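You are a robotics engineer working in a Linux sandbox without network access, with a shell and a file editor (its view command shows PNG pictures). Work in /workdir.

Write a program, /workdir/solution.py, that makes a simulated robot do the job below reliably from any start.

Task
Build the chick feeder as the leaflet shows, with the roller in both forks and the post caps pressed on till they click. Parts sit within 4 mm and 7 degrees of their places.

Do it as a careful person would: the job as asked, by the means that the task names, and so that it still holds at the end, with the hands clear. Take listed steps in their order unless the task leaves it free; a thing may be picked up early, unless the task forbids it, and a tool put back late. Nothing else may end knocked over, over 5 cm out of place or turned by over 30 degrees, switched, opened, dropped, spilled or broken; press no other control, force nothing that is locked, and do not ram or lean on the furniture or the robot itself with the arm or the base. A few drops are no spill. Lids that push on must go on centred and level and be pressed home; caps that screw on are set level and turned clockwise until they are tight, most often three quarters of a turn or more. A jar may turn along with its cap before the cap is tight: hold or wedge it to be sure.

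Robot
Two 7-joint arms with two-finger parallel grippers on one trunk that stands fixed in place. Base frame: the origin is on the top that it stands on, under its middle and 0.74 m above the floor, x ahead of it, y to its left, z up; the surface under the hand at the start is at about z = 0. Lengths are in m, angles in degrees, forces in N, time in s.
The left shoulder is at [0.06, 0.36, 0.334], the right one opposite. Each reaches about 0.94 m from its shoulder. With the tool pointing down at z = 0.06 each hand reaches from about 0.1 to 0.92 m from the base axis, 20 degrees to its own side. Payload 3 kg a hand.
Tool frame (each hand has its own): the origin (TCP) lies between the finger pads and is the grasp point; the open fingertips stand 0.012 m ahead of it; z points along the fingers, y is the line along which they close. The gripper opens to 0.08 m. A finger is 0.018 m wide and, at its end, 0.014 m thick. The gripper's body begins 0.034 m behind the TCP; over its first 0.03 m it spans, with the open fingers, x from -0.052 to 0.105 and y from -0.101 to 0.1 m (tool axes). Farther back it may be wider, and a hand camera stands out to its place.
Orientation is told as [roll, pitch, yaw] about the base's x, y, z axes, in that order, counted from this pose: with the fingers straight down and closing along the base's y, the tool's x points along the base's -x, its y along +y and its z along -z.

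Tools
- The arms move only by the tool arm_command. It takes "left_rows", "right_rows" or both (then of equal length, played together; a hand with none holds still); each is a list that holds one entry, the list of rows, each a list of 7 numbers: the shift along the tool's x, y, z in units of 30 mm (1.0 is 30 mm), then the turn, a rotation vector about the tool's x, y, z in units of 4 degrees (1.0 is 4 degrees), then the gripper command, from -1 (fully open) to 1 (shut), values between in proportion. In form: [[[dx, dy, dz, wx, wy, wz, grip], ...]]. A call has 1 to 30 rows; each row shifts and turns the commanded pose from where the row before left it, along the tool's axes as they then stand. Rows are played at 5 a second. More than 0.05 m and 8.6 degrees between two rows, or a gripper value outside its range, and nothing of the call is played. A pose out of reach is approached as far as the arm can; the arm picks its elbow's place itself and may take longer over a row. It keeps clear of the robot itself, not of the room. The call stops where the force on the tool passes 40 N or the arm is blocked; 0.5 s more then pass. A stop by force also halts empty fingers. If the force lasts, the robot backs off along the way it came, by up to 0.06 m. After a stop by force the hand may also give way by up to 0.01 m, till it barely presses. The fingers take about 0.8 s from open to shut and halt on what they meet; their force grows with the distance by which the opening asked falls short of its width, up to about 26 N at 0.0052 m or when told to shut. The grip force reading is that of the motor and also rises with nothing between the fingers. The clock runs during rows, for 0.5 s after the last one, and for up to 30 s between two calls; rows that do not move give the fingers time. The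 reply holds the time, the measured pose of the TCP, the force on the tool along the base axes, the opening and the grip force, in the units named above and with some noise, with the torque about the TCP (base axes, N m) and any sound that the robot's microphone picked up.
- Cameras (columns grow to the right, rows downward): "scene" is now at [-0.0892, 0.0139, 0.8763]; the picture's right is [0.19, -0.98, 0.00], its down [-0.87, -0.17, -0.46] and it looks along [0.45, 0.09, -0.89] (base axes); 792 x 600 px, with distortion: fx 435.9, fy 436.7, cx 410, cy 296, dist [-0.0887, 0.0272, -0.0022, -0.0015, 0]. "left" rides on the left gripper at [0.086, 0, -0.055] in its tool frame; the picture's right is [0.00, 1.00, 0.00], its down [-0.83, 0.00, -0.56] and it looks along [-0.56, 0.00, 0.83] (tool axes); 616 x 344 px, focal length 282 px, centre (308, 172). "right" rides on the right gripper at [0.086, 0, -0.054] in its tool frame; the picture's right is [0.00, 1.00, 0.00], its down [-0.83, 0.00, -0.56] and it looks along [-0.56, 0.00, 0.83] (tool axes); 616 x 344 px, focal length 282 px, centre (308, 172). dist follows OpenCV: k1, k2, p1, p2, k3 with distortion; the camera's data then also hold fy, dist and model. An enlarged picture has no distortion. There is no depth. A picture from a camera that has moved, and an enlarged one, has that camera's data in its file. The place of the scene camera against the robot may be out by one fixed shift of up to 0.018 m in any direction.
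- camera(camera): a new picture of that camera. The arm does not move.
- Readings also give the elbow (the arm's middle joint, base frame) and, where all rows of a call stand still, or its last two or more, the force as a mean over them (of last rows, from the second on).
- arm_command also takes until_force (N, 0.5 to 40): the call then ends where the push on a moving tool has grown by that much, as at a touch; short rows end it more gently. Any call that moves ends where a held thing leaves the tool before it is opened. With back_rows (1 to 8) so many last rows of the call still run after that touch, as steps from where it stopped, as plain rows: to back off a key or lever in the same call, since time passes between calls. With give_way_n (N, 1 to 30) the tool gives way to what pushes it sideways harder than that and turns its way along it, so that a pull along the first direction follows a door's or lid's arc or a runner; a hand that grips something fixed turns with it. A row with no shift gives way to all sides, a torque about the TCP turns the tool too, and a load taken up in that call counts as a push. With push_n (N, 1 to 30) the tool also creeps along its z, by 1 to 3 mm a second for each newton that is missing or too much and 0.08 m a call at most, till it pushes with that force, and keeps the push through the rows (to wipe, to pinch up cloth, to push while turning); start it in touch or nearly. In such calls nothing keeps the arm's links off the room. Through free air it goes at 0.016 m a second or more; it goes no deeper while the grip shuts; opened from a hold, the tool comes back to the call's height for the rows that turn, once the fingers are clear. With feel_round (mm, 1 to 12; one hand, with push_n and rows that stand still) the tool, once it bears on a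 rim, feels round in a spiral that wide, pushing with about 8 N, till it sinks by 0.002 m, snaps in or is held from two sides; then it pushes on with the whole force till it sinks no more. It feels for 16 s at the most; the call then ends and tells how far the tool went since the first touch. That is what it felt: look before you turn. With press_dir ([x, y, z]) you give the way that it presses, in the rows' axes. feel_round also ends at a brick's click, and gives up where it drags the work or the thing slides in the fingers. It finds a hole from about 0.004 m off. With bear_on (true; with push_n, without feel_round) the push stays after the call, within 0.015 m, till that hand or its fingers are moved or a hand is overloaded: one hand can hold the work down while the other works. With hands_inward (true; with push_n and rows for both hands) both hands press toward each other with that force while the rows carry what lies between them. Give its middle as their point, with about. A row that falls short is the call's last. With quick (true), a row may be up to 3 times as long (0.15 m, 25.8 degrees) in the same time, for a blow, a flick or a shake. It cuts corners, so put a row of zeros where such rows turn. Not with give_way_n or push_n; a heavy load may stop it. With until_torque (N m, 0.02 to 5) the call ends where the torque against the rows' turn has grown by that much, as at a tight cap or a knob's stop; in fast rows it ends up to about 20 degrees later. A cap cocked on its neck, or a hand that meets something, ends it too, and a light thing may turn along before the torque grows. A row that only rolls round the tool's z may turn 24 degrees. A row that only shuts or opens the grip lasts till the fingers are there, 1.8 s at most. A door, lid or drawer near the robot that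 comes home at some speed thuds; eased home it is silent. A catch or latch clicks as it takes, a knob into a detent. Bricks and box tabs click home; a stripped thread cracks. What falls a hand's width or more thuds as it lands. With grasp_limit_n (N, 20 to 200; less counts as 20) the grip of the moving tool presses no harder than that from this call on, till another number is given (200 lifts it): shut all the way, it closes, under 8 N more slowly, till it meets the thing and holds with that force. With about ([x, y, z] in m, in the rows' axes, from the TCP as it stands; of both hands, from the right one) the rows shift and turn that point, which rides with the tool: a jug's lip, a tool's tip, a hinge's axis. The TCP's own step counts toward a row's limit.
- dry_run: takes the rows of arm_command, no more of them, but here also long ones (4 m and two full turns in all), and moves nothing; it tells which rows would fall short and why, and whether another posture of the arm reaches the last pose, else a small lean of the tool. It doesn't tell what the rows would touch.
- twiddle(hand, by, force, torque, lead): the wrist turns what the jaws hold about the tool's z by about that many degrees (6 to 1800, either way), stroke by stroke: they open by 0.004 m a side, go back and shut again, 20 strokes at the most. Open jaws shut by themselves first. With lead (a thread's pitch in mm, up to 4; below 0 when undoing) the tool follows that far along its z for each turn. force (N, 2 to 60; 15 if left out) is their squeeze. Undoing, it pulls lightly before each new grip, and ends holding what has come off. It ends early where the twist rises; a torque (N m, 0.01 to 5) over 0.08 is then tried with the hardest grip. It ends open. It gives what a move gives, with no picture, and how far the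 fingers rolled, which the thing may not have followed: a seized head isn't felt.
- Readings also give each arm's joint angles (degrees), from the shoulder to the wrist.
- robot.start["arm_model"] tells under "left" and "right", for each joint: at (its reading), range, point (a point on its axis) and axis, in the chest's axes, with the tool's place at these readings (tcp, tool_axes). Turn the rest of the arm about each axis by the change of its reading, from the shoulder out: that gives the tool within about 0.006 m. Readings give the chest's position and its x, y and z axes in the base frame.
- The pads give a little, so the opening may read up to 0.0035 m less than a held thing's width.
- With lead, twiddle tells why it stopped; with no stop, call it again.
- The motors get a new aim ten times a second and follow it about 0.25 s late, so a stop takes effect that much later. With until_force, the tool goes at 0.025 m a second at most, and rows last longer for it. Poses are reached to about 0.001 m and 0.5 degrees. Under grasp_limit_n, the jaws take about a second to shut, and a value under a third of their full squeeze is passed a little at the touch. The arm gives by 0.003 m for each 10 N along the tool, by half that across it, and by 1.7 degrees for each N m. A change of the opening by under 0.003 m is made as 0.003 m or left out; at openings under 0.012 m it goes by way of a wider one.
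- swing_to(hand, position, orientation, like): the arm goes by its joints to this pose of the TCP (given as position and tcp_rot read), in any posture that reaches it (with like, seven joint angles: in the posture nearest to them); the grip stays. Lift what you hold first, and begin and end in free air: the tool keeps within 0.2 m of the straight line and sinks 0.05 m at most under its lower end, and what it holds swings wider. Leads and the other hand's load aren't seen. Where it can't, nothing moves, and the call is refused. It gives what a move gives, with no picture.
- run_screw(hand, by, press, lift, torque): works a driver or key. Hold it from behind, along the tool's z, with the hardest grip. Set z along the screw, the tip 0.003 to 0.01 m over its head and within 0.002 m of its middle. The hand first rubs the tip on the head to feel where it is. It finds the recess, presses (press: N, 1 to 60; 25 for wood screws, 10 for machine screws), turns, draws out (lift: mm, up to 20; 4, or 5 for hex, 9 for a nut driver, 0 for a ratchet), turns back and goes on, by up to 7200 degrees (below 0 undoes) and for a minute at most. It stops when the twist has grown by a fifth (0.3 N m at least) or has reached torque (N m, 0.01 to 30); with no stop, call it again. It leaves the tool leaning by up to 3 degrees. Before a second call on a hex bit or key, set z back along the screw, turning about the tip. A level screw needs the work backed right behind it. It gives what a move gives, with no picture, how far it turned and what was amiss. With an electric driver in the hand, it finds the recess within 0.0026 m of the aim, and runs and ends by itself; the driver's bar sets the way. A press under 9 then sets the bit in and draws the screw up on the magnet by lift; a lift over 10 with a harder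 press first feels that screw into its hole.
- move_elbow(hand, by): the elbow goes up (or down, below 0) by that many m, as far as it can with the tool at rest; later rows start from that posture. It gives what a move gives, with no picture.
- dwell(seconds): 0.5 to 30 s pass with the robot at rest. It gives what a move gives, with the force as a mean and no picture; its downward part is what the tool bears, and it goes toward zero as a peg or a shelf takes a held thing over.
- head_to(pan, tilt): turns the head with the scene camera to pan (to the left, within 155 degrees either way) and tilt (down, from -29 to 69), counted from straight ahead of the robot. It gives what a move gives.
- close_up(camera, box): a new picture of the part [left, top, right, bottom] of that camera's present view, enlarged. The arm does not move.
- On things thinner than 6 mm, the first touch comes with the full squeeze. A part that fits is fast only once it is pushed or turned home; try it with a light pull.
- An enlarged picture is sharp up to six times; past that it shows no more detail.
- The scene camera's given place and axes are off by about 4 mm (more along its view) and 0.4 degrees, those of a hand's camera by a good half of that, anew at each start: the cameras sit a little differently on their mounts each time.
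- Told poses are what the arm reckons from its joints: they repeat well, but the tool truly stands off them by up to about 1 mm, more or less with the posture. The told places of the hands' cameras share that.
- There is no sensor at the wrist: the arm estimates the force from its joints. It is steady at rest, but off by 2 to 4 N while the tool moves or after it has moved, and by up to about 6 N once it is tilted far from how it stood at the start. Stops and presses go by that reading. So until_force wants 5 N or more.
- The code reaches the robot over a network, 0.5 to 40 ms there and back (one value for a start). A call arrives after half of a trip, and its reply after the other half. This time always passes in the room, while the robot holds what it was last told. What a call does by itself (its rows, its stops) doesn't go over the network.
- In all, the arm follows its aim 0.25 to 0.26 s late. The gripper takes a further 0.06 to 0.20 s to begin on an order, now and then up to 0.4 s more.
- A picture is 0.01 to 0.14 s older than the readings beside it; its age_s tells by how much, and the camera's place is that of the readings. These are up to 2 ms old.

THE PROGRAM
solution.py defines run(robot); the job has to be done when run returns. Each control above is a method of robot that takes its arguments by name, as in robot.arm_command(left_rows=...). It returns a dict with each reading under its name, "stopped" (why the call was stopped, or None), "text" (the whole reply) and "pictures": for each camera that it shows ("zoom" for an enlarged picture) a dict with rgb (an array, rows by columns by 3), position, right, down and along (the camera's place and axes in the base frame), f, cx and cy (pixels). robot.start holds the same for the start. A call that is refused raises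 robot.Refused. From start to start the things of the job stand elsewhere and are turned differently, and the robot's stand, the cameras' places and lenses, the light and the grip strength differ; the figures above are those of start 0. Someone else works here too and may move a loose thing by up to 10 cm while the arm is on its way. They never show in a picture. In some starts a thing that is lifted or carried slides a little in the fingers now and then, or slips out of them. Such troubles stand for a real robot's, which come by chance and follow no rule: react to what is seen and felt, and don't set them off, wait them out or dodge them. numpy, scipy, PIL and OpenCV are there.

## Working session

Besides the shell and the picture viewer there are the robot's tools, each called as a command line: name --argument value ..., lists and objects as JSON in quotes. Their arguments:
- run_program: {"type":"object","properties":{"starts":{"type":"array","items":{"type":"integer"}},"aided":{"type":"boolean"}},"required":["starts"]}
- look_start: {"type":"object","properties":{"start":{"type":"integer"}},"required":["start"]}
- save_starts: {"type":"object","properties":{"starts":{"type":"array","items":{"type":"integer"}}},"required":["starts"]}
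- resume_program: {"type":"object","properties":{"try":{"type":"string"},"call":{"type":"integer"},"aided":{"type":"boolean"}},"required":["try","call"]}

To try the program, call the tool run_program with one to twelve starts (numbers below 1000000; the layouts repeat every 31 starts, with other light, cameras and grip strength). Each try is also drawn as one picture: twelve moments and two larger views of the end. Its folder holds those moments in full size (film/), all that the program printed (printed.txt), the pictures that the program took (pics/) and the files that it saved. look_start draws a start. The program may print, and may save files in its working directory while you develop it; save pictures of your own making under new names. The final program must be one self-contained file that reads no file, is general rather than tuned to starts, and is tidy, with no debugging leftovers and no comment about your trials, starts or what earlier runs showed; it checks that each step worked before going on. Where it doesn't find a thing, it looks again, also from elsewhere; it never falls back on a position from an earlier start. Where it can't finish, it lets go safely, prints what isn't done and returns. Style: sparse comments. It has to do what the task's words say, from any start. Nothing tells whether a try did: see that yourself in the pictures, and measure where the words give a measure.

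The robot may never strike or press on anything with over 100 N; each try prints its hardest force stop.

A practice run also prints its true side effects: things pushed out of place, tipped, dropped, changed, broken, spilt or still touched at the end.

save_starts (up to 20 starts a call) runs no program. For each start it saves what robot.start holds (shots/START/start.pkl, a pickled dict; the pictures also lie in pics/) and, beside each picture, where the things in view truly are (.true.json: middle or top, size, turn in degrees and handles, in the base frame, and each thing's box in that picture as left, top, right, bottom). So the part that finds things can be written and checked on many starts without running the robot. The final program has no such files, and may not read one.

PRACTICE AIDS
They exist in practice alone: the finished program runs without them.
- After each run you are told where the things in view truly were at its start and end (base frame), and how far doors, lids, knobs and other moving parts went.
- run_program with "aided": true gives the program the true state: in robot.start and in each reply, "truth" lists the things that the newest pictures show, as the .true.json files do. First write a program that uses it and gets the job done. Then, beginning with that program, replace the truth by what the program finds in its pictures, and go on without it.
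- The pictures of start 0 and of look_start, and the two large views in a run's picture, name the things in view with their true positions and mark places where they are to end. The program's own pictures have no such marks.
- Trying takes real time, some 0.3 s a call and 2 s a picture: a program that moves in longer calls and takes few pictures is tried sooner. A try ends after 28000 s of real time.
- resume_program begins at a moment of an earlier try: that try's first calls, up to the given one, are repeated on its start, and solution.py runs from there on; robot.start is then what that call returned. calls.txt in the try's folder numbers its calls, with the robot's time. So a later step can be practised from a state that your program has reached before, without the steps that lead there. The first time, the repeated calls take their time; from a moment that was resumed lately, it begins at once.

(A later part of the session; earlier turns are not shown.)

```bash
cd /workdir && cat src/a_head.py src/b_shapes.py src/c_vision.py
```

```text
"""Builds the chick feeder: trough, dividers, hoops, posts, roller, caps.

Poses are 4x4 matrices in the base frame. Parts are found by colour, located by fitting
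their edges to pictures, and measured again in the fingers just before they go in.
"""
import copy
import itertools
from collections import namedtuple

import cv2
import numpy as np
from scipy.linalg import block_diag
from scipy.spatial.distance import cdist
from scipy.spatial.transform import Rotation

MM = 0.001
DEG = np.pi / 180
HANDS = ("left", "right")
UP = np.array([0.0, 0.0, 1.0])


class Trouble(Exception):
    """A step did not work out."""


# ---------------------------------------------------------------- poses

def pose(position=(0, 0, 0), rotation=None):
    T = np.eye(4)
    T[:3, 3] = position
    if rotation is not None:
        T[:3, :3] = rotation
    return T


def turn(vector):
    return Rotation.from_rotvec(vector).as_matrix()


def spin(x=0.0, y=0.0, z=0.0):
    return pose(rotation=Rotation.from_euler("xyz", [x, y, z], degrees=True).as_matrix())


def shift(x=0.0, y=0.0, z=0.0):
    return pose((x, y, z))


def inverse(T):
    return pose(-T[:3, :3].T @ T[:3, 3], T[:3, :3].T)


def carry(T, points):
    return np.asarray(points, float) @ T[:3, :3].T + T[:3, 3]


def nudged(T, delta):
    """T shifted by delta[:3] and turned about its own origin by delta[3:], in base axes."""
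    return pose(T[:3, 3] + delta[:3], turn(delta[3:]) @ T[:3, :3])


def offset(A, B):
    """The nudge that takes A to B."""
    return np.r_[B[:3, 3] - A[:3, 3], Rotation.from_matrix(B[:3, :3] @ A[:3, :3].T).as_rotvec()]


def apart(A, B):
    """Distance in m and angle in degrees between two poses."""
    d = offset(A, B)
    return np.linalg.norm(d[:3]), np.linalg.norm(d[3:]) / DEG


def heading_of(T):
    return np.arctan2(T[1, 0], T[0, 0]) / DEG


def unit(v):
    v = np.asarray(v, float)
    return v / np.maximum(np.linalg.norm(v, axis=-1, keepdims=True), 1e-12)


def spread(mm, degrees, axes=None):
    """Covariance of a pose from its standard deviations along and about the given axes."""
    C = np.diag(np.r_[np.broadcast_to(mm, 3) * MM, np.broadcast_to(degrees, 3) * DEG] ** 2)
    if axes is None:
        return C
    A = np.kron(np.eye(2), axes[:3, :3])
    return A @ C @ A.T


def lever(arm):
    """Takes a nudge about one point to the same motion about the point that lies arm from it."""
    A = np.eye(6)
    A[:3, 3:] = np.cross(np.eye(3), arm).T
    return A


POINTING_DOWN = spin(y=180)


# ---------------------------------------------------------------- shapes

def box(x, y, z):
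    """A box from its extents in mm; one number stands for plus and minus that much."""
    span = np.array([(-e, e) if np.isscalar(e) else sorted(e) for e in (x, y, z)], float) * MM
    return span.mean(1), (span[:, 1] - span[:, 0]) / 2


def grid(x, y, z):
    """Points in m from coordinates in mm."""
    return np.array(list(itertools.product(*(np.atleast_1d(e) for e in (x, y, z))))) * MM


def box_edges(solid):
    middle, half = solid
    corners = [np.array(s) for s in itertools.product((-1, 1), repeat=3)]
    return [(middle + half * a, middle + half * b)
            for a, b in itertools.combinations(corners, 2) if np.abs(a - b).sum() == 2]


def outline(points, closed=True):
    points = np.array(points, float) * MM
    return list(zip(points, np.roll(points, -1, 0)))[:None if closed else -1]


def rectangle(x, y, z, at=0.0):
    return outline([(at + a * x, b * y, z) for a, b in ((-1, -1), (1, -1), (1, 1), (-1, 1))])


def circle(x, y, z, radius):
    angles = np.arange(10) * np.pi / 5
    radius /= np.cos(np.pi / 10)
    return outline([(x + radius * np.cos(a), y + radius * np.sin(a), z) for a in angles])


def along(a, b, step, margin=0.0):
    length = np.linalg.norm(b - a)
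    count = max(1, int(round(length / step)))
    margin = min(margin / length, 0.3)
    return a + np.outer(margin + (1 - 2 * margin) * (np.arange(count) + 0.5) / count, b - a)


class Shape:
    """A part as boxes and round rods, with the sharp edges and the rounded rims that show in a picture."""

    def __init__(self, name, boxes=(), rods=(), edges=(), rims=(), twins=(), step=4 * MM):
        self.name, self.boxes, self.rods = name, list(boxes), list(rods)
        self.twins = [np.eye(4)] + list(twins)
        lines = [(a, b, 0.0) for a, b in edges] + [(a, b, s * r) for a, b, r in [*rods, *rims] for s in (-1, 1)]
        spots = [along(a, b, step, 0.5 * MM + abs(r) / 2) for a, b, r in lines]
        self.line = np.concatenate([[i] * len(s) for i, s in enumerate(spots)] or [[]]).astype(int)
        self.spots = np.vstack(spots or [np.zeros((0, 3))])
        self.tangent = np.array([unit(b - a) for a, b, _ in lines]).reshape(-1, 3)[self.line]
        self.radius = np.array([r for _, _, r in lines])[self.line]
        self.run = np.array([np.linalg.norm(b - a) / len(s) for (a, b, _), s in zip(lines, spots)])[self.line]

        self.blocks = [(pose(middle), half) for middle, half in self.boxes]
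        for a, b, r in self.rods:
            x = unit(b - a)
            y = unit(np.cross(np.eye(3)[np.argmin(np.abs(x))], x))
            frame = pose((a + b) / 2, np.column_stack([x, y, np.cross(x, y)]))
            self.blocks.append((frame, np.array([np.linalg.norm(b - a) / 2, r, r])))
        signs = np.array(list(itertools.product((-1, 1), repeat=3)))
        self.corners = np.vstack([carry(frame, signs * half) for frame, half in self.blocks])
        self.middle = (self.corners.min(0) + self.corners.max(0)) / 2
        self.half = np.ptp(self.corners, axis=0) / 2
        self.radii = np.sqrt(self.half @ self.half - self.half ** 2)

    def turned(self, T, rotation):
        """The pose T, turned about the middle and in the shape's own axes."""
        return T @ pose(self.middle, rotation[:3, :3]) @ pose(-self.middle)


HOOP_AT = np.arange(-2, 3) * 48.0
HOOP_SPAN = 41.0
DIVIDER_AT = (-24.0, 24.0)
POST_AT = (-143.0, 143.0)
BASE_HEIGHT = 38 * MM
HALF_TURN = [spin(z=180)]


def base_shape():
    """Origin in the middle of the top face, x along the board."""
    edges = rectangle(170, 60, 0) + rectangle(120.8, 28.8, 0)
    for x in POST_AT:
        edges += rectangle(13.4, 13.4, 0, at=x)
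    for x, y in itertools.product(HOOP_AT, (-HOOP_SPAN, HOOP_SPAN)):
        edges += circle(x, y, 0, 3.0)
    return Shape("base", [box(170, 60, (-38, 0))], edges=edges, twins=HALF_TURN, step=6 * MM)


def trough_shape():
    """Origin in the middle of the underside, x along it."""
    boxes = [box(120, 28, (0, 2))]
    edges = box_edges(box(120, 28, (0, 40))) + rectangle(117.8, 25.8, 40)
    for s in (-1, 1):
        boxes += [box(120, (25.8 * s, 28 * s), (0, 40)), box((117.8 * s, 120 * s), 28, (0, 40))]
        for x, k in itertools.product(DIVIDER_AT, (-1, 1)):
            rib = [(3.25, 25.8), (3.25, 21.3), (5.5, 21.3), (5.5, 25.8)]
            edges += outline([(x + k * a, s * b, 38.2) for a, b in rib], closed=False)
    return Shape("trough", boxes, edges=edges, twins=HALF_TURN, step=5 * MM)


def divider_shape():
    """Origin in the middle of the lower edge, x through the plate."""
    plate = box(2.5, 25, (0, 58))
    over = shift(z=58 * MM) @ spin(x=180)
    return Shape("divider", [plate], edges=box_edges(plate), twins=HALF_TURN + [over, over @ spin(z=180)],
                 step=2.5 * MM)


def hoop_shape():
    """Origin between the tips of the legs, y from leg to leg."""
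    half = [(0, HOOP_SPAN, 2.5), (0, HOOP_SPAN, 73.2), (0, 21.2, 92.7)]
    path = [(x, -y, z) for x, y, z in half] + half[::-1]
    rods = [(a, b, 2.42 * MM) for a, b in outline(path, closed=False)]
    rims = [(*grid((-1, 1), y, z), 2.42 * MM) for _, y, z in path]
    return Shape("hoop", rods=rods, rims=rims, twins=HALF_TURN, step=3 * MM)


def post_shape():
    """Origin in the middle of the foot, x along the slot of the fork."""
    slot, root = 4.0, 119.0
    boxes = [box(13, 13, (0, root))] + [box(13, (slot * s, 13 * s), (root, 145)) for s in (-1, 1)]
    face = [(-13, 0), (13, 0), (13, 145), (slot, 145), (slot, root), (-slot, root), (-slot, 145), (-13, 145)]
    edges = [e for x in (-13, 13) for e in outline([(x, y, z) for y, z in face])]
    edges += [e for y, z in face for e in outline([(-13, y, z), (13, y, z)], closed=False)]
    return Shape("post", boxes, edges=edges, twins=HALF_TURN, step=3 * MM)


def roller_shape():
    """Origin in the middle, x along the axle."""
    rods = [(*grid(ends, 0, 0), radius * MM) for ends, radius in (((-128.5, 128.5), 13), ((-153, -128.5), 3), ((128.5, 153), 3))]
    rims = [(a[::-1], b[::-1], rounding * MM) for x, radius, rounding in ((127.5, 11.8, 1.0), (152.5, 2.4, 0.5))
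            for side in (-1, 1) for a, b in circle(0, 0, side * x, radius)]
    return Shape("roller", rods=rods, rims=rims, twins=HALF_TURN)


def cap_shape():
    """Origin in the middle of the open underside."""
    lid = box(17, 17, (0, 18))
    edges = box_edges(lid) + rectangle(13.4, 13.4, 0)
    return Shape("cap", [lid], edges=edges, twins=[spin(z=a) for a in (90, 180, 270)], step=2 * MM)


def leaflet_shape():
    """The printed side: origin in the middle of its lower edge, z up the sheet, x into it."""
    face = outline([(0, -210, 0), (0, 210, 0), (0, 210, 303), (0, -210, 303)])
    return Shape("leaflet", [box((0, 2), 210, (0, 303))], edges=face, step=10 * MM)


BASE, TROUGH, DIVIDER, HOOP = base_shape(), trough_shape(), divider_shape(), hoop_shape()
POST, ROLLER, CAP, LEAFLET = post_shape(), roller_shape(), cap_shape(), leaflet_shape()


def lowest(placed):
    return min(carry(T, shape.corners)[:, 2].min() for shape, T in placed)


class Solids:
    """Boxes in the room, for lines of sight and for clearance."""

    def __init__(self, placed=()):
        blocks = [(T @ frame, half) for shape, T in placed for frame, half in shape.blocks]
        self.axes = np.array([T[:3, :3] for T, _ in blocks]).reshape(-1, 3, 3)
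        self.middle = np.array([T[:3, 3] for T, _ in blocks]).reshape(-1, 3)
        self.half = np.array([half for _, half in blocks]).reshape(-1, 3)

    def local(self, points):
        return (points[None] - self.middle[:, None]) @ self.axes

    def hide(self, eye, points, grow=0.0):
        """Which of the points cannot be seen from the eye."""
        start = self.local(eye[None])
        way = self.local(points) - start
        way[np.abs(way) < 1e-9] = 1e-9
        half = self.half[:, None] + grow
        near, far = (-half - start) / way, (half - start) / way
        enter, leave = np.minimum(near, far).max(2), np.maximum(near, far).min(2)
        return ((enter < leave) & (enter < 1) & (leave > 0)).any(0)

    def distance(self, points):
        """From each point to the nearest box; below zero inside one."""
        if not len(self.half):
            return np.full(len(points), 1.0)
        beyond = np.abs(self.local(points)) - self.half[:, None]
        return (np.linalg.norm(np.maximum(beyond, 0), axis=2) + np.minimum(beyond.max(2), 0)).min(0)

    def gap(self, other):
        """A lower bound of the distance between two sets of boxes."""
        between = other.middle[None] - self.middle[:, None]
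        reach = np.linalg.norm(self.half, axis=1)[:, None] + np.linalg.norm(other.half, axis=1)
        rough = np.linalg.norm(between, axis=2) - reach
        i, j = np.nonzero(rough < 0.06)
        if not len(i):
            return 0.06
        A, B = self.axes[i].transpose(0, 2, 1), other.axes[j].transpose(0, 2, 1)
        crossed = unit(np.cross(A[:, :, None], B[:, None]).reshape(-1, 9, 3) + 1e-9)
        ways = np.concatenate([A, B, crossed], 1)
        gaps = (np.abs(ways @ between[i, j, :, None]) - np.abs(ways @ self.axes[i]) @ self.half[i, :, None]
                - np.abs(ways @ other.axes[j]) @ other.half[j, :, None])
        return min(gaps.max(1).min(), 0.06)


# ---------------------------------------------------------------- pictures and edge fitting

GAMMA = 2.2


class View:
    """A picture without distortion, with its camera's pose and what stood in the way."""

    def __init__(self, picture, camera, mend=None, blockers=(), balance=1.0):
        self.camera, self.blockers, self.balance = camera, list(blockers), balance
        self.f, self.centre = picture["f"], np.array([picture["cx"], picture["cy"]])
        rgb = np.ascontiguousarray(picture["rgb"])
        if "dist" in picture:
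            lens = np.array([[self.f, 0, self.centre[0]], [0, picture["fy"], self.centre[1]], [0, 0, 1]])
            plain = lens.copy()
            plain[1, 1] = self.f
            rgb = cv2.undistort(rgb, lens, np.asarray(picture["dist"], float), None, plain)
        self.rgb = rgb
        self.size = np.array(rgb.shape[1::-1])
        axes = np.column_stack([picture[k] for k in ("right", "down", "along")])
        self.told = pose(picture["position"], Rotation.from_matrix(axes).as_matrix())
        self.T = self.told if mend is None else self.told @ mend
        self._smooth = None

    @property
    def eye(self):
        return self.T[:3, 3]

    def project(self, points):
        local = (np.asarray(points, float) - self.eye) @ self.T[:3, :3]
        depth = np.maximum(local[..., 2], 1e-4)
        return local[..., :2] / depth[..., None] * self.f + self.centre - 0.5, depth

    def rays(self, pixels):
        flat = (np.asarray(pixels, float) + 0.5 - self.centre) / self.f
        return np.concatenate([flat, np.ones_like(flat[..., :1])], -1) @ self.T[:3, :3].T

    def at_height(self, pixels, z):
        rays = self.rays(pixels)
        return self.eye + rays * ((z - self.eye[2]) / np.minimum(rays[..., 2:], -1e-3))

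    def shows(self, pixels, margin=2):
        return ((pixels > margin) & (pixels < self.size - 1 - margin)).all(-1)

    def sharpen(self, tiles, zoom):
        """Enlarges this picture and lays enlarged pictures of its parts over it."""
        self.f, self.centre, self.size = self.f * zoom, self.centre * zoom, (self.size * zoom).astype(int)
        whole = cv2.resize(self.rgb, tuple(self.size), interpolation=cv2.INTER_CUBIC)
        self.rgb = whole.copy()
        for tile in tiles:
            corners = (tile.size - 1) * np.array([[0, 0], [1, 0], [1, 1], [0, 1]])
            there = self.project(self.eye + tile.rays(corners))[0]
            warp = cv2.getPerspectiveTransform(np.float32(corners), np.float32(there))
            patch = cv2.warpPerspective(tile.rgb, warp, tuple(self.size))
            inside = cv2.warpPerspective(np.ones(tile.size[::-1], np.float32), warp, tuple(self.size)) > 0.999
            self.rgb[inside] = np.minimum(patch[inside] * (whole[inside].mean() / patch[inside].mean()), 255)

    def covered(self, things):
        mask = np.zeros(self.size[::-1], np.uint8)
        for shape, T in things:
            for corners in carry(T, shape.corners).reshape(-1, 8, 3):
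                pixels, depth = self.project(corners)
                if depth.min() > 5 * MM:
                    cv2.fillConvexPoly(mask, cv2.convexHull(pixels.astype(np.int32)), 1)
        return mask > 0

    def marks(self, tint):
        """1 where the picture has that tint, -1 where it has not, 0 where something is in the way."""
        rgb = cv2.GaussianBlur(self.rgb.astype(np.float32), (0, 0), 0.8) * np.float32(self.balance)
        marks = 2 * cv2.morphologyEx(np.uint8(tint(rgb)), cv2.MORPH_OPEN, np.ones((3, 3))).astype(np.int8) - 1
        marks[self.covered(self.blockers)] = marks[[0, -1]] = marks[:, [0, -1]] = 0
        return marks

    def read(self, image, points):
        pixels = np.clip(np.rint(self.project(points)[0]), 0, self.size - 1).astype(int)
        return image[pixels[..., 1], pixels[..., 0]]

    def sample(self, pixels):
        """Brightness and two colour differences at a grid of pixels."""
        if self._smooth is None:
            mix = np.array([[0.3, 0.5, 0.2], [0.9, -0.9, 0.0], [0.3, 0.3, -0.6]], np.float32)
            self._smooth = cv2.GaussianBlur((self.rgb.astype(np.float32) / 255) ** GAMMA, (0, 0), 0.8) @ mix.T
        pixels = pixels.astype(np.float32)
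        return cv2.remap(self._smooth, pixels[..., 0], pixels[..., 1], cv2.INTER_LINEAR,
                         borderMode=cv2.BORDER_REPLICATE)


class Edges:
    """The colour steps that pictures show across the visible edges of a shape at one pose.

    A nudge has two more numbers here: how much wider than it is the outline seems, in m and in pixels.
    """

    PEAKS = 5
    SWELL = np.array([0.15 * MM, 0.3])

    def __init__(self, shape, T, views, cov, others=()):
        own, rest = Solids([(shape, T)]), list(others)
        found = [self.gather(shape, T, view, cov, own, Solids(rest + view.blockers)) for view in views]
        counts = [len(f[0]) for f in found]
        self.view = np.repeat(np.arange(len(views)), counts)
        self.slope, self.steps, self.strength, self.grain, self.weight, self.line, self.points = (
            np.concatenate(column) for column in zip(*found))

    def gather(self, shape, T, view, cov, own, rest):
        points, tangent = carry(T, shape.spots), shape.tangent @ T[:3, :3].T
        normal = unit(np.cross(tangent, points - view.eye))
        points = points + normal * shape.radius[:, None]
        normal = unit(np.cross(tangent, points - view.eye))
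        sight = unit(points - view.eye)
        pixels, depth = view.project(points)
        length = np.linalg.norm(np.cross(tangent, sight), axis=1)
        keep = view.shows(pixels) & (length > 0.15)
        index = np.flatnonzero(keep)
        probe = points[index] + (normal * np.sign(shape.radius)[:, None] - 2 * sight)[index] * (
            0.42 * np.abs(shape.radius[index, None]))
        index = index[~own.hide(view.eye, probe, -0.15 * MM) & ~rest.hide(view.eye, points[index] - sight[index] * MM)]
        if not len(index):
            empty = np.zeros((0, self.PEAKS))
            return np.zeros((0, 8)), empty, empty, empty[:, 0], empty[:, 0], np.zeros(0, int), np.zeros((0, 3))
        points, tangent, normal, pixels = points[index], tangent[index], normal[index], pixels[index]

        lengthwise = (view.project(points + tangent * 1e-4)[0] - pixels) / 1e-4
        across = unit(lengthwise)[:, ::-1] * (1, -1)
        scale = (((view.project(points + normal * 1e-4)[0] - pixels) / 1e-4) * across).sum(1)
        across, scale = across * np.sign(scale)[:, None], np.abs(scale)
        slope = np.hstack([normal, np.cross(points - T[:3, 3], normal)])
        reach = np.clip((3 * np.sqrt(((slope @ cov) * slope).sum(1)) + 0.7 * MM) * scale, 4, 120)
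        covered = [own.hide(view.eye, view.eye + 3 * (points + side * MM * normal - view.eye)) for side in (-0.5, 0.5)]
        outward = np.where(shape.radius[index], np.sign(shape.radius[index]), 1.0 * covered[0] - covered[1])
        slope = np.column_stack([slope, outward, outward / scale])
        ticks = np.arange(-int(reach.max()) - 2, int(reach.max()) + 3)

        line = pixels[:, None] + ticks[None, :, None] * across[:, None]
        stride = lengthwise * np.minimum(shape.run[index], 12 / np.linalg.norm(lengthwise, axis=1))[:, None]
        profile = np.mean([view.sample(line + k * stride[:, None]) for k in (-0.4, -0.2, 0, 0.2, 0.4)], axis=0)
        change = np.linalg.norm(profile[:, 2:] - profile[:, :-2], axis=2) / 2
        light = GAMMA * (cv2.blur(profile[:, 1:-1, 0], (9, 1)) ** (1 / GAMMA) + 0.1) ** GAMMA
        left, middle, right = change[:, :-2], change[:, 1:-1], change[:, 2:]
        contrast = (middle / light[:, 1:-1]) ** 2
        peak = (middle > left) & (middle >= right) & (np.abs(ticks[2:-2]) <= reach[:, None]) & view.shows(line[:, 2:-2], 1)
        strength = np.where(peak, contrast / (contrast + 0.035 ** 2), 0)
        place = ticks[2:-2] + np.clip(0.5 * (left - right) / np.minimum(left - 2 * middle + right, -1e-6), -0.5, 0.5)
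        best = np.argsort(-strength, axis=1)[:, :self.PEAKS]
        steps = np.take_along_axis(place, best, 1) / scale[:, None]
        grain = np.hypot(0.12 * MM, 0.4 / scale)
        seen = shape.run[index] * length[index]
        weight = seen / np.sqrt(np.bincount(shape.line[index], seen)[shape.line[index]] * 10 * MM)
        return slope, steps, np.take_along_axis(strength, best, 1), grain, weight, shape.line[index], points

    def match(self, deltas, blur):
        """For each nudge and edge spot: the step that suits best, and how well."""
        miss = self.steps[None] - (deltas @ self.slope.T)[..., None]
        width = np.hypot(blur, 1.5 * self.grain)[None, :, None]
        fit = self.strength[None] * np.exp(-0.5 * (miss / width).astype(np.float32) ** 2)
        best = fit.argmax(2)[..., None]
        return np.take_along_axis(miss, best, 2)[..., 0], np.take_along_axis(fit, best, 2)[..., 0]

    def solve(self, starts, blurs, mean, information):
        deltas, mean = np.pad(starts, ((0, 0), (0, 8 - starts.shape[1]))), np.pad(mean, (0, 2))
        information = block_diag(information, *self.SWELL ** -2)
        outer = (self.slope[:, :, None] * self.slope[:, None]).reshape(-1, 64)
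        for blur in blurs:
            miss, fit = self.match(deltas, blur)
            weight = fit * self.weight / (self.grain ** 2 + blur ** 2)
            known = (weight @ outer).reshape(-1, 8, 8) + information
            pull = (weight * miss) @ self.slope + (mean - deltas) @ information
            deltas = deltas + np.linalg.solve(known, pull[..., None])[..., 0]
        score = self.match(deltas, blurs[-1])[1] @ self.weight
        score -= 0.05 * (((deltas - mean) @ information) * (deltas - mean)).sum(1)
        return deltas, score, known


class Fit:
    """The pose of a shape that suits the pictures best, from a guess and its covariance.

    `support` is the share of its visible edges (`extent` in all) that the pictures confirm, `supports` the same
    for each picture, `lengthwise` for the edges that tell where it lies along its own x.
    """

    def __init__(self, shape, guess, cov, views, others=(), tries=120):
        self.T, self.cov, self.support, self.lengthwise, self.extent = guess, cov, 0.0, 0.0, 0.0
        self.supports = np.zeros(len(views))
        information = np.linalg.inv(cov)
        noise = np.random.default_rng(0).standard_normal((tries, 6))
        noise[0] = 0
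        for share, count in ((1.0, tries), (0.3, tries // 3), (0.05, 1)):
            edges = Edges(shape, self.T, views, cov * share ** 2, others)
            if len(edges.weight) < 4:
                return
            reach = np.sqrt(((edges.slope[:, :6] @ cov) * edges.slope[:, :6]).sum(1).mean()) * share
            starts = noise[:max(count, 1)] @ np.linalg.cholesky(cov).T * share
            mean = offset(self.T, guess)
            deltas, score, _ = edges.solve(starts, [0.5 * reach, 0.35 * reach, 0.25 * reach, 0.15 * reach], mean, information)
            deltas = deltas[np.argsort(-score)[:12]]
            deltas, score, known = edges.solve(deltas, [0.1 * reach, 0.05 * reach, 0, 0, 0], mean, information)
            best = score.argmax()
            self.T, self.cov = nudged(self.T, deltas[best, :6]), np.linalg.inv(known[best])[:6, :6]
        confirmed = edges.match(deltas[best][None], 0.25 * MM)[1][0] * edges.weight
        self.extent = edges.weight.sum()
        self.support = confirmed.sum() / self.extent
        self.supports = np.bincount(edges.view, confirmed, len(views)) / (
            np.bincount(edges.view, edges.weight, len(views)) + 1e-9)
        telling = (edges.slope[:, :3] @ self.T[:3, 0]) ** 2
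        self.lengthwise = (confirmed @ telling + 0.2) / (edges.weight @ telling + 0.4)


class Mounts:
    """How the cameras truly sit and where the base is, from every sighting of the base so far."""

    CAMERAS = ("left", "right", "scene")

    def __init__(self):
        self.sightings = []
        self.mend = {camera: np.eye(4) for camera in self.CAMERAS}
        self.base = None

    def add(self, view, fit):
        seen = view.told @ inverse(view.T) @ fit.T
        self.sightings.append((view.camera, view.told, seen, fit.cov))
        level = pose((*seen[:2, 3], BASE_HEIGHT)) @ spin(z=np.arctan2(seen[1, 0], seen[0, 0]) / DEG)
        priors = [spread(1.8, 0.25), spread(1.8, 0.25), spread(12, 0.7), spread((100, 100, 0.5), (0.03, 0.03, 10))]
        known, pull = np.zeros((24, 24)), np.zeros(24)
        for i, prior in enumerate(priors):
            known[6 * i:6 * i + 6, 6 * i:6 * i + 6] = np.linalg.inv(prior)
        for camera, told, seen, cov in self.sightings:
            arm = lever(seen[:3, 3] - told[:3, 3])
            slope = np.zeros((6, 24))
            i = 6 * self.CAMERAS.index(camera)
            slope[:, i:i + 6] = -arm @ np.kron(np.eye(2), told[:3, :3])
            slope[:, 18:] = np.eye(6)
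            weight = np.linalg.inv(4 * cov + arm @ spread(0.4, 0.06) @ arm.T)
            known += slope.T @ weight @ slope
            pull += slope.T @ weight @ offset(level, seen)
        solution = np.linalg.solve(known, pull).reshape(4, 6)
        self.mend = {camera: nudged(np.eye(4), delta) for camera, delta in zip(self.CAMERAS, solution)}
        self.base = nudged(level, solution[3])
```

```bash
cd /workdir && cat src/d_find.py src/e_kin.py
```

```text
# ---------------------------------------------------------------- finding things by colour

def across(half, count):
    return np.linspace(-half, half, count)


def tinted(hue_from, hue_to, least, most):
    """A test for a range of hues and saturations."""
    def test(rgb):
        hue, saturation, value = cv2.split(cv2.cvtColor(rgb, cv2.COLOR_RGB2HSV))
        return ((hue - hue_from) % 360 <= hue_to - hue_from) & (saturation >= least) & (saturation <= most) & (value > 12)
    return test


def green_wire(rgb):
    green = 1 - (rgb[..., ::2].max(2) + 2) / (rgb[..., 1] + 2)
    wire = green > np.clip(0.2 + cv2.morphologyEx(green, cv2.MORPH_OPEN, np.ones((13, 13))), 0.06, 0.42)
    return cv2.dilate(cv2.erode(np.uint8(wire), np.ones((3, 3))), np.ones((5, 5)))


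class Looks:
    """A thing's tint, points of it that show the tint, and its usual pose but for a turn and a level shift."""

    def __init__(self, tint, core, rest):
        self.tint, self.rest = tint, rest
        self.core = core[np.argsort(np.linalg.norm(core - np.median(core, axis=0), axis=1))]


TABLE_TINT = tinted(140, 205, 0.18, 0.9)
FIXTURE_TINT = tinted(15, 60, 0.4, 1)
LYING_POST_TINT = tinted(15, 31, 0.4, 1)  # its upper side mirrors the light
BEYOND_WOOD_TINT = tinted(43, 64, 0.68, 1)  # a yellow that the wood does not reach in the shade
RACK_DEPTH = Shape("racks", [box(2000, 2000, (0, 19))])
LOOKS = {
    BASE: Looks(tinted(28, 66, 0.12, 1), np.vstack([grid(across(160, 9), (-50, 0, 50), 0), grid((-179, 179), (-69, 0, 69), -26)]),
                shift(z=BASE_HEIGHT)),
    LEAFLET: Looks(tinted(0, 360, 0, 0.28), np.vstack([grid(0, across(203, 15), 6), grid(0, (-204, 204), (40, 80, 120))]),
                   spin(y=29)),
    TROUGH: Looks(tinted(0, 360, 0, 0.2), grid(across(114, 11), (-22, 0, 22), 40), np.eye(4)),
    DIVIDER: Looks(tinted(43, 64, 0.5, 1), grid(0, across(22, 5), (17, 30, 43, 55)), shift(z=4 * MM)),
    HOOP: Looks(green_wire, np.vstack([along(a, b, 9 * MM) for a, b, _ in HOOP.rods])[2:-2], shift(z=3.7 * MM)),
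    POST: Looks(tinted(15, 41, 0.72, 1), grid((-10, 10), (-10, 10), (26, 50, 75, 100, 122, 142)), shift(z=3 * MM)),
    ROLLER: Looks(tinted(38, 62, 0.14, 0.85), grid(across(124, 11), (-7, 0, 7), 3), shift(z=15 * MM)),
    CAP: Looks(tinted(-20, 19, 0.55, 1), grid(across(14, 3), across(14, 3), (3, 16)), np.eye(4)),
}
OPENINGS = {  # the way that an opening faces, points in it and points beside it
    POST: [((s, 0, 0), grid(14 * s, (-2, 0, 2), (123, 126, 129)), grid(14 * s, (-2, 0, 2), (95, 103, 111))) for s in (-1, 1)],
    CAP: [(-UP, *(np.vstack([along(a, b, r * MM / 2) for a, b in rectangle(r, r, -0.5)]) for r in (11.5, 15.2)))],
}


def resting_doubt(shape, T, mm):
    """The covariance of a resting thing's pose whose place is known to that many mm. A hoop leans in its holes."""
    radius = np.hypot(*np.ptp(carry(T, shape.corners), axis=0)[:2]) / 2 / MM
    degrees = (0.3, 2.5 if shape is HOOP else 0.3, min(mm / radius / DEG, 8.0))
    return spread((mm, mm, 1.5 if shape is ROLLER else 0.5), degrees, spin(z=heading_of(T)))


def tumbled_doubt(shape, T, mm):
    """The same for a thing that lies anyhow."""
    arm = lever(T[:3, 3] - carry(T, shape.middle))
    return arm @ spread(mm, np.minimum(np.min(mm) * MM / shape.radii / DEG, 8), T) @ arm.T


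def halo(shape):
    """Pairs of points round a resting shape, of which one at least lies outside its outline in any picture."""
    if shape is LEAFLET:
        return np.vstack([grid(-12, across(200, 7), 0), grid((0, 25, 50), (-225, 225), 0)])[:, None]
    points = carry(LOOKS[shape].rest, np.vstack([shape.corners, LOOKS[shape].core]))
    low, high = points.min(0), points.max(0)
    ring = np.array([xy for xy in itertools.product(across(1, 5), repeat=2) if np.abs(xy).max() == 1])
    ring = (low + high)[:2] / 2 + ring * ((high - low)[:2] / 2 + np.clip(np.max(high - low) / 25, 7 * MM, 15 * MM))
    return np.array([[(x, y, z) for z in (low[2], high[2])] for x, y in ring])


def guesses(shape, view, marks, allowed):
    """Poses at which the shape would cover its tint in the picture, the best first."""
    rest = LOOKS[shape].rest
    core, around = carry(rest, LOOKS[shape].core), halo(shape)
    size = np.linalg.norm(np.ptp(core[:, :2], axis=0))
    step = np.clip(size / 50, 2 * MM, 6 * MM)
    spots = view.at_height(np.argwhere(marks > 0)[:, ::-1], core[0, 2])
    cells = np.unique(np.rint(spots[allowed(spots)] / step) @ (1, 1j, 0))
    spots = np.column_stack([cells.real, cells.imag, np.zeros(len(cells))]) * step
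    found, marks = [], cv2.GaussianBlur(marks.astype(np.float32), (0, 0), 1.0)
    for yaw in np.arange(0, 360, np.clip(3 * step / size / DEG, 3, 10)):
        T = spin(z=yaw) @ shift(*-core[0, :2])
        points = carry(T, core)
        near = spots[view.read(marks, spots[:, None] + points[::4]).mean(1) > 0.1]
        score = view.read(marks, near[:, None] + points).mean(1)
        score -= (view.read(marks, near[:, None, None] + carry(T, around)).min(2) > 0).mean(1)
        T = T @ rest
        found += [(score[i], near[i], T) for i in np.flatnonzero(score > 0.25)]
    found.sort(key=lambda entry: -entry[0])
    spots, left = np.array([spot for _, spot, _ in found]), np.ones(len(found), bool)
    while left.any():
        score, spot, T = found[left.argmax()]
        near = left & (np.linalg.norm(spots - spot, axis=1) < max(0.022, size / 5))
        spot = np.mean([found[i][1] for i in np.flatnonzero(near) if found[i][2] is T and found[i][0] > score - 0.02], axis=0)
        left &= ~near
        T = shift(*spot) @ T
        behind = view.at_height(view.project(carry(T, LOOKS[shape].core))[0], 0.0)
        if min(allowed(points).mean() for points in (carry(T, shape.corners), behind)) > 0.7:
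            yield T


def tinge(shape, T, view, marks):
    """The share of the thing that shows its tint, of what can be seen of it."""
    seen = view.read(marks, carry(T, LOOKS[shape].core))
    return (seen > 0).sum() / max((seen != 0).sum(), 0.3 * len(seen))


def find(shape, view, allowed, others=(), most=1):
    """Fits of the things of that shape that the picture shows resting as usual where allowed, the best first."""
    marks, fits = view.marks(LOOKS[shape].tint), []
    cover = list(others) + [(RACK_DEPTH, np.eye(4))] * (shape in (DIVIDER, HOOP, POST))
    doubt = 3 + np.hypot(*np.ptp(carry(LOOKS[shape].rest, shape.corners), axis=0)[:2]) / MM / 60
    for T in itertools.islice(guesses(shape, view, marks, allowed), 2 * most + 1):
        yaws = range(0, 180, 30) if shape is POST else (0,)
        for mm, least in ((doubt, 0.38), (2.5 * doubt, 0.55)):
            cov = resting_doubt(shape, T, mm) + spread((0, 0, 9 if shape is BASE else 1.4), 0)
            tried = [Fit(shape, T @ spin(z=yaw), cov, [view], cover, tries=int(30 * mm)) for yaw in yaws]
            for fit in tried:
                fit.tinge = tinge(shape, fit.T, view, marks)
            fits += [fit for fit in tried if fit.tinge > 0.7 and fit.support > least]
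            if tried[0].tinge < 0.7 or max(fit.support for fit in tried) > 0.5:
                break
    found, taken = [], [(other, T) for other, T in others if other in LOOKS]
    for fit in sorted(fits, key=lambda f: -f.support * f.tinge):
        middle, body, alike = carry(fit.T, shape.middle), Solids([(shape, fit.T)]), [t for t in taken if t[0] is shape]
        twice = body.gap(Solids(alike)) < 0 or any(np.linalg.norm(carry(T, shape.middle) - middle) < 0.022 for _, T in alike)
        if not twice and body.gap(Solids(taken)) > -6 * MM:
            found.append(fit)
            taken.append((shape, fit.T))
    return found[:most]


def fresh_marks(shape, view, others):
    """The marks of a shape's tint, but 0 where a known thing could hide it or has that tint itself."""
    marks = view.marks(LOOKS[shape].tint)
    if shape is POST:
        marks = np.maximum(marks, view.marks(LYING_POST_TINT))
    if shape is DIVIDER:
        marks = np.where(view.covered(others), view.marks(BEYOND_WOOD_TINT), marks)
    fresh = marks.astype(np.float32)
    for thing in others:
        covered = view.covered([thing])
        fresh[covered & ((marks < 0) | (marks[covered].sum() > 0))] = 0
    return cv2.GaussianBlur(fresh, (0, 0), 2 * MM * view.f / view.eye[2])


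def tumbled(shape, views, places, others, hint):
    """The pose, however turned, at one of the places, in which the thing best suits the marks of its tint, and how well."""
    def votes(points):
        return np.mean([view.read(image, points) for view, image in zip(views, marks)], axis=0)

    marks, noise, count = [fresh_marks(shape, view, others) for view in views], np.random.default_rng(0), 3000
    core = np.vstack([along(a, b, 9 * MM) for a, b, _ in HOOP.rods]) if shape is HOOP else LOOKS[shape].core
    centre = np.where(np.ptp(core, axis=0) > 0, shape.middle, core[0])
    core = (2 * core - core.min(0) - core.max(0)) / np.maximum(np.ptp(core, axis=0), MM)
    points = np.vstack([core * (shape.half - 3 * MM), core[np.abs(core).max(1) > 0.99] * (shape.half + 5 * MM)])
    weights = np.where(np.arange(len(points)) < len(core), 1, -0.5) / len(core)
    turns = Rotation.from_quat(noise.normal(size=(count, 4))).as_matrix()
    middles = np.resize(places[np.argsort(-votes(places))[:150]], (count, 3))
    middles -= (turns @ points[noise.integers(len(core), size=count), :, None])[..., 0]
    middles[0], turns[0] = carry(hint, centre), hint[:3, :3]
    for stride in np.geomspace(0.02, 0.001, 16):
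        placed = middles[:, None] + points @ turns.transpose(0, 2, 1)
        scores = votes(placed) @ weights + 10 * np.minimum(placed[:, :len(core), 2].min(1), 0)
        best = np.resize(np.argsort(-scores)[:100], count)
        change = noise.normal(size=(count, 6)) * np.linspace(0, stride, count)[:, None]
        middles, turns = middles[best] + change[:, :3], turns[best] @ turn(change[:, 3:] / shape.radii)
    if shape is TROUGH and turns[0, 2, 2] < 0:
        turns[0] = turns[0] * (1, -1, -1)
    return pose(middles[0], turns[0]) @ shift(*-centre), votes(middles[0] + points[:len(core)] @ turns[0].T).mean()


def rolled_over(shape, T):
    """Poses that give much the same outline as T."""
    spindle, _, thin = np.eye(3)[np.argsort(-shape.half)]
    turns = [turn(spindle * roll * DEG) @ turn(thin * np.pi * (roll >= 180)) for roll in range(0, 360, 30)]
    if shape is CAP:  # so stubby that it may as well lie flat or on a side
        turns += [(inverse(T) @ spin(x=x, z=z * (1 + x / 90)))[:3, :3] for x in (0, 90) for z in range(0, 90, 18)]
    return [shape.turned(T, rotation) for rotation in turns]


def contrasts(shape, T, views, others):
    """How much the shape's opening differs in colour from the stuff beside it, in the pictures that face it."""
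    found = []
    for view, (outward, inside, beside) in itertools.product(views, OPENINGS[shape]):
        points = carry(T, np.vstack([inside, beside]))
        facing = T[:3, :3] @ outward @ unit(view.eye - points[0]) > 0.25
        if facing and view.shows(view.project(points)[0]).all() and not Solids(view.blockers + others).hide(view.eye, points).any():
            hollow, solid = np.median(view.read(view.rgb, points).reshape(2, -1, 3), axis=1) + 5
            found.append(np.linalg.norm(hollow - solid) / np.linalg.norm(solid))
    return sorted(found)


def find_fallen(shape, views, starts, others):
    """The best fit of a thing that lies anyhow, from pictures taken on several sides, or None."""
    def best_of(poses, mm):
        fits = [Fit(shape, T, tumbled_doubt(shape, T, mm), views, others) for T in poses]
        fits = [fit for fit in fits if min(Solids([(shape, fit.T)]).gap(alike), lowest([(shape, fit.T)])) > -6 * MM]
        return max(fits, key=lambda fit: (fit.support - 0.2) * fit.extent * (4 + fit.T[2, 2]), default=None)

    alike = Solids([thing for thing in others if thing[0] is shape])
    best = best_of(starts, 4 + 4 * np.eye(3)[shape.half.argmax()])
    if best and shape is DIVIDER:
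        return best_of([shape.turned(best.T, spin(x=x)) for x in range(0, 360, 90)], 4)
    if best and shape is POST:
        poses = [shape.turned(best.T, spin(x=x, z=z)) for x in (0, 180) for z in (0, 90)]
        scores = [sum(contrasts(shape, T, views, others)[-2:]) for T in poses]
        return best_of([poses[np.argmax(scores)]], 1.5) if max(scores) > 0.4 else None
    if best and shape is CAP:
        poses = [best.T, shape.turned(best.T, spin(x=180))]
        scores = [sum(np.array(contrasts(shape, T, views, others)) - 0.25) for T in poses]
        return best_of([poses[np.argmax(scores)]], 1.5) if np.ptp(scores) > 0.12 else None
    return best


def colour_balance(view, base):
    """Gains that give the base's top the hue 48 and the table the hue 168."""
    points = carry(base, grid(across(160, 21), (-52, 52), 0))
    points = points[view.shows(view.project(points)[0]) & ~Solids(view.blockers).hide(view.eye, points)]
    wood = np.median(view.read(view.rgb, points), axis=0)
    table = view.rgb[view.marks(TABLE_TINT) > 0].mean(0)
    red, blue = np.linalg.solve([wood[::2] * (0.8, 0.2), table[::2] * (-0.2, 1)], [wood[1], 0.8 * table[1]])
    return np.clip([red, 1, blue], 0.7, 1.4)


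def table_top(view):
    """The least and the greatest x and y of the table."""
    painted = cv2.morphologyEx(np.uint8(view.marks(TABLE_TINT) > 0), cv2.MORPH_OPEN, np.ones((9, 9)))
    _, labels, stats, _ = cv2.connectedComponentsWithStats(painted)
    large = 1 + np.flatnonzero(stats[1:, cv2.CC_STAT_AREA] > 0.03 * stats[1:, cv2.CC_STAT_AREA].max())
    spots = view.at_height(np.argwhere(np.isin(labels, large))[::7, ::-1], 0.0)[:, :2]
    return spots.min(0), spots.max(0)


def fixtures(view, things, allowed):
    """Low boxes over the brown blocks on the table that are none of the known things."""
    view = copy.copy(view)
    view.blockers = view.blockers + things
    marks = view.marks(FIXTURE_TINT)
    brown = np.uint8(marks > 0) & cv2.erode(np.uint8(marks != 0), np.ones((5, 5)))
    count, labels = cv2.connectedComponents(cv2.morphologyEx(brown, cv2.MORPH_OPEN, np.ones((5, 5))))
    found = []
    for label in range(1, count):
        spots = view.at_height(np.argwhere(labels == label)[:, ::-1], 0.015)
        (x, y), (length, width), angle = cv2.minAreaRect(np.float32(spots[:, :2] / MM))
        if allowed(spots).all() and length * width > 60 and len(spots) > 60:
            found.append((Shape("fixture", [box(length / 2 + 2, width / 2 + 2, (0, 19))]), shift(x * MM, y * MM) @ spin(z=angle)))
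    return found


# ---------------------------------------------------------------- the arms' geometry

CAMERA = pose((0.0855, 0, -0.0545), np.array([[0, -0.8273, -0.5617], [1, 0, 0], [0, -0.5617, 0.8273]]))
PALM = Shape("palm", [box(22, 103, (-64, -33)), box(32, 103, (-108, -64)), box((-54, -20), 18, (-80, -40)),
                      box(25, 92, (-148, -108)), box(44, 44, (-200, -100))])
BOOM = Shape("boom", [box((74, 110), 17, (-84, -48)), box((20, 80), 8, (-100, -66))])
FINGER = Shape("finger", [box(9, (0, 14), (-9, 12)), box(10, (6, 20), (-20, -9)), box(11, (10, 27), (-34, -20))])
FOOT = Shape("foot", [box((-155, 22), 97, (0, 30)), box((-150, 52), 72, (0, 100)), box((-100, 72), 45, (0, 145))])
MAST = Shape("mast", [box(50, 25, (0, 48)), box(25, 50, (0, 48)), box(39, 39, (0, 80)), box((-130, 76), 27, (75, 116))],
             rods=[(np.array([0, 0, 0.11]), np.array([-0.17, 0, 0.78]), 20 * MM)])
HEAD = Shape("head", [box((-220, -20), 90, (780, 950))])
KNUCKLE = Shape("knuckle", [box(52, 52, 52)])


def hand_at(T, width, boom=True):
    fingers = [(FINGER, T @ side @ shift(y=width / 2)) for side in (np.eye(4), HALF_TURN[0])]
    return fingers + [(PALM, T)] + [(BOOM, T)] * boom


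def beads(placed):
    """Middles and radii of balls that roughly fill the shapes."""
    middles, radii = [], []
    for shape, T in placed:
        for frame, half in shape.blocks:
            counts = np.ceil(half / max(1.3 * half.min(), 12 * MM)).astype(int)
            cells = itertools.product(*((2 * np.arange(n) + 1) / n - 1 for n in counts))
            middles.append(carry(T @ frame, np.array(list(cells)) * half))
            radii.append(np.full(counts.prod(), 0.85 * np.linalg.norm(half / counts)))
    return np.vstack(middles), np.concatenate(radii)


def rolls(axis, angles):
    """Rotations about one axis, or one axis each, by many angles."""
    return Rotation.from_rotvec(axis * np.asarray(angles)[:, None]).as_matrix()


def dot(a, b):
    return (a * b).sum(-1)


def angle_about(axis, u, v):
    return np.arctan2(dot(axis, np.cross(u, v)), dot(u, v) - dot(axis, u) * dot(axis, v))


def angles_for(axis, u, v, value):
    """The two turns of u about the axis after which u . v has that value; NaN where there are none."""
    fixed = dot(axis, u) * dot(axis, v)
    ratio = (value - fixed) / np.maximum(np.hypot(dot(axis, np.cross(u, v)), dot(u, v) - fixed), 1e-9)
    swing = np.where(np.abs(ratio) <= 1, np.arccos(np.clip(ratio, -1, 1)), np.nan)
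    return angle_about(axis, u, v)[:, None] + swing[:, None] * (-1, 1)


class Arm:
    """Forward and inverse kinematics of one arm, with balls that wrap its links. Angles in degrees."""

    def __init__(self, model, chest):
        self.at = np.array(model["at"], float)
        self.low, self.high = np.array(model["range"], float).T
        self.point = carry(chest, model["point"])
        self.axis = unit(np.array(model["axis"]) @ chest[:3, :3].T)
        self.tool = chest @ pose(model["tcp"], Rotation.from_matrix(np.array(model["tool_axes"]).T).as_matrix())
        shoulder, top, elbow, wrist = self.point[[0, 2, 3, 4]]
        back = self.axis[4] * np.sign(self.axis[4] @ (elbow - wrist))
        balls = [(0, shoulder - UP * d, 0.06) for d in (0.16, 0.09)]
        balls += [(1, shoulder + self.axis[1] * d, 0.066) for d in (-0.06, 0, 0.06)]
        balls += [(1, shoulder + (top - shoulder) * k, 0.06) for k in (0.3, 0.55, 0.8)]
        self.trunk = len(balls)
        balls += [(2, elbow + self.axis[3] * d, 0.062) for d in (-0.05, 0.05)]
        balls += [(3, wrist + back * d, 0.06) for d in (0.34, 0.27, 0.2)]
        self.wrist = len(balls)
        balls += [(4, wrist + back * d + self.axis[5] * s, 0.048) for d in (0.13, 0.06, 0) for s in (-0.06, 0.06)]
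        balls += [(5, wrist, 0.055)] + [(6, carry(self.tool, (0, 0, z)), 0.052) for z in (-0.25, -0.2)]
        self.link, self.ball, self.radius = (np.array(column) for column in zip(*balls))

    def links(self, q):
        R, t, motions = np.tile(np.eye(3), (len(q), 1, 1)), np.zeros((len(q), 3)), []
        for point, axis, angle in zip(self.point, self.axis, ((q - self.at) * DEG).T):
            step = rolls(axis, angle)
            t = t + (R @ (point - step @ point)[..., None])[..., 0]
            R = R @ step
            motions.append((R, t))
        return np.stack([R for R, _ in motions], 1), np.stack([t for _, t in motions], 1)

    def place(self, q):
        """The tool's poses and the middles of the balls at these postures."""
        R, t = self.links(q)
        tools = np.tile(np.eye(4), (len(q), 1, 1))
        tools[:, :3, :3], tools[:, :3, 3] = R[:, 6], t[:, 6]
        return tools @ self.tool, (R[:, self.link] @ self.ball[..., None])[..., 0] + t[:, self.link]

    def postures(self, T, last=None):
        """Joint angles that put the tool at T: all of them, for each given angle of the last joint."""
        a, (shoulder, elbow, wrist, flange) = self.axis, self.point[[0, 3, 4, 6]]
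        last = np.arange(self.low[6] + 2, self.high[6], 1.0) if last is None else last
        moved = T @ inverse(self.tool)
        undo = rolls(a[6], (self.at[6] - last) * DEG)
        s = {"q7": (last - self.at[6]) * DEG, "hand": moved[:3, :3] @ undo,
             "reach": carry(moved, undo @ (wrist - flange) + flange) - shoulder}

        def branch(name, angles):
            rows, columns = np.nonzero(np.isfinite(angles))
            s.update({key: value[rows] for key, value in s.items()})
            s[name] = angles[rows, columns]
            return len(rows)

        fore, upper = wrist - elbow, shoulder - elbow
        value = (fore @ fore + upper @ upper - dot(s["reach"], s["reach"])) / 2
        if not branch("q4", angles_for(a[3], np.tile(fore, (len(last), 1)), upper, value)):
            return np.zeros((0, 7))
        s["bend"] = rolls(a[3], s["q4"])
        bent, way = unit(s["bend"] @ fore - upper), unit(s["reach"])
        hinge = unit(np.cross(bent, way))
        s["aim"] = rolls(hinge, angle_about(hinge, bent, way))
        if not branch("swivel", angles_for(way, s["aim"] @ s["bend"] @ a[4], s["hand"] @ a[5], a[4] @ a[5])):
            return np.zeros((0, 7))
        s["arm"] = rolls(unit(s["reach"]), s["swivel"]) @ s["aim"]
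        lean = np.clip(s["arm"] @ a[2] @ a[0], -0.999999, 0.999999)
        if not branch("q2", angles_for(a[1], np.tile(a[2], (len(lean), 1)), a[0], lean)):
            return np.zeros((0, 7))
        second = rolls(a[1], s["q2"])
        q1 = angle_about(a[0], second @ a[2], s["arm"] @ a[2])
        q3 = angle_about(a[2], a[1], (rolls(a[0], q1) @ second).transpose(0, 2, 1) @ s["arm"] @ a[1])
        rest = (s["arm"] @ s["bend"]).transpose(0, 2, 1) @ s["hand"]
        q5 = angle_about(a[4], a[5], rest @ a[5])
        q6 = angle_about(a[5], a[4], rolls(a[4], -q5) @ rest @ a[4])
        q = np.column_stack([q1, s["q2"], q3, s["q4"], q5, q6, s["q7"]]) / DEG + self.at
        q = (q - self.low) % 360 + self.low
        return q[self.slack(q).min(1) > 1.5]

    def slack(self, q):
        return np.minimum(q - self.low, self.high - q)

    def strain(self, q):
        """Low for postures well inside the joints' ranges, with the elbow up and the wrist plain."""
        tight = np.maximum(0, 1 - self.slack(q) / (35, 25, 35, 15, 35, 25, 30))
        return 4 * (tight ** 2).sum(1) + (q[:, 2] / 90) ** 2 + (q[:, 4] / 120) ** 2 + (q[:, 0] / 170) ** 2

    def follow(self, q, T):
        """The posture at T that the arm would slip into from q nearby, or None."""
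        options = self.postures(T, q[6] + 30 * np.linspace(-1, 1, 121) ** 3 + np.linspace(-6, 6, 121))
        if not len(options):
            return None
        change = np.abs(options - q)
        best = np.argmin(((change / 25) ** 2).sum(1) + self.strain(options))
        return options[best] if change[best].max() < 40 else None
```

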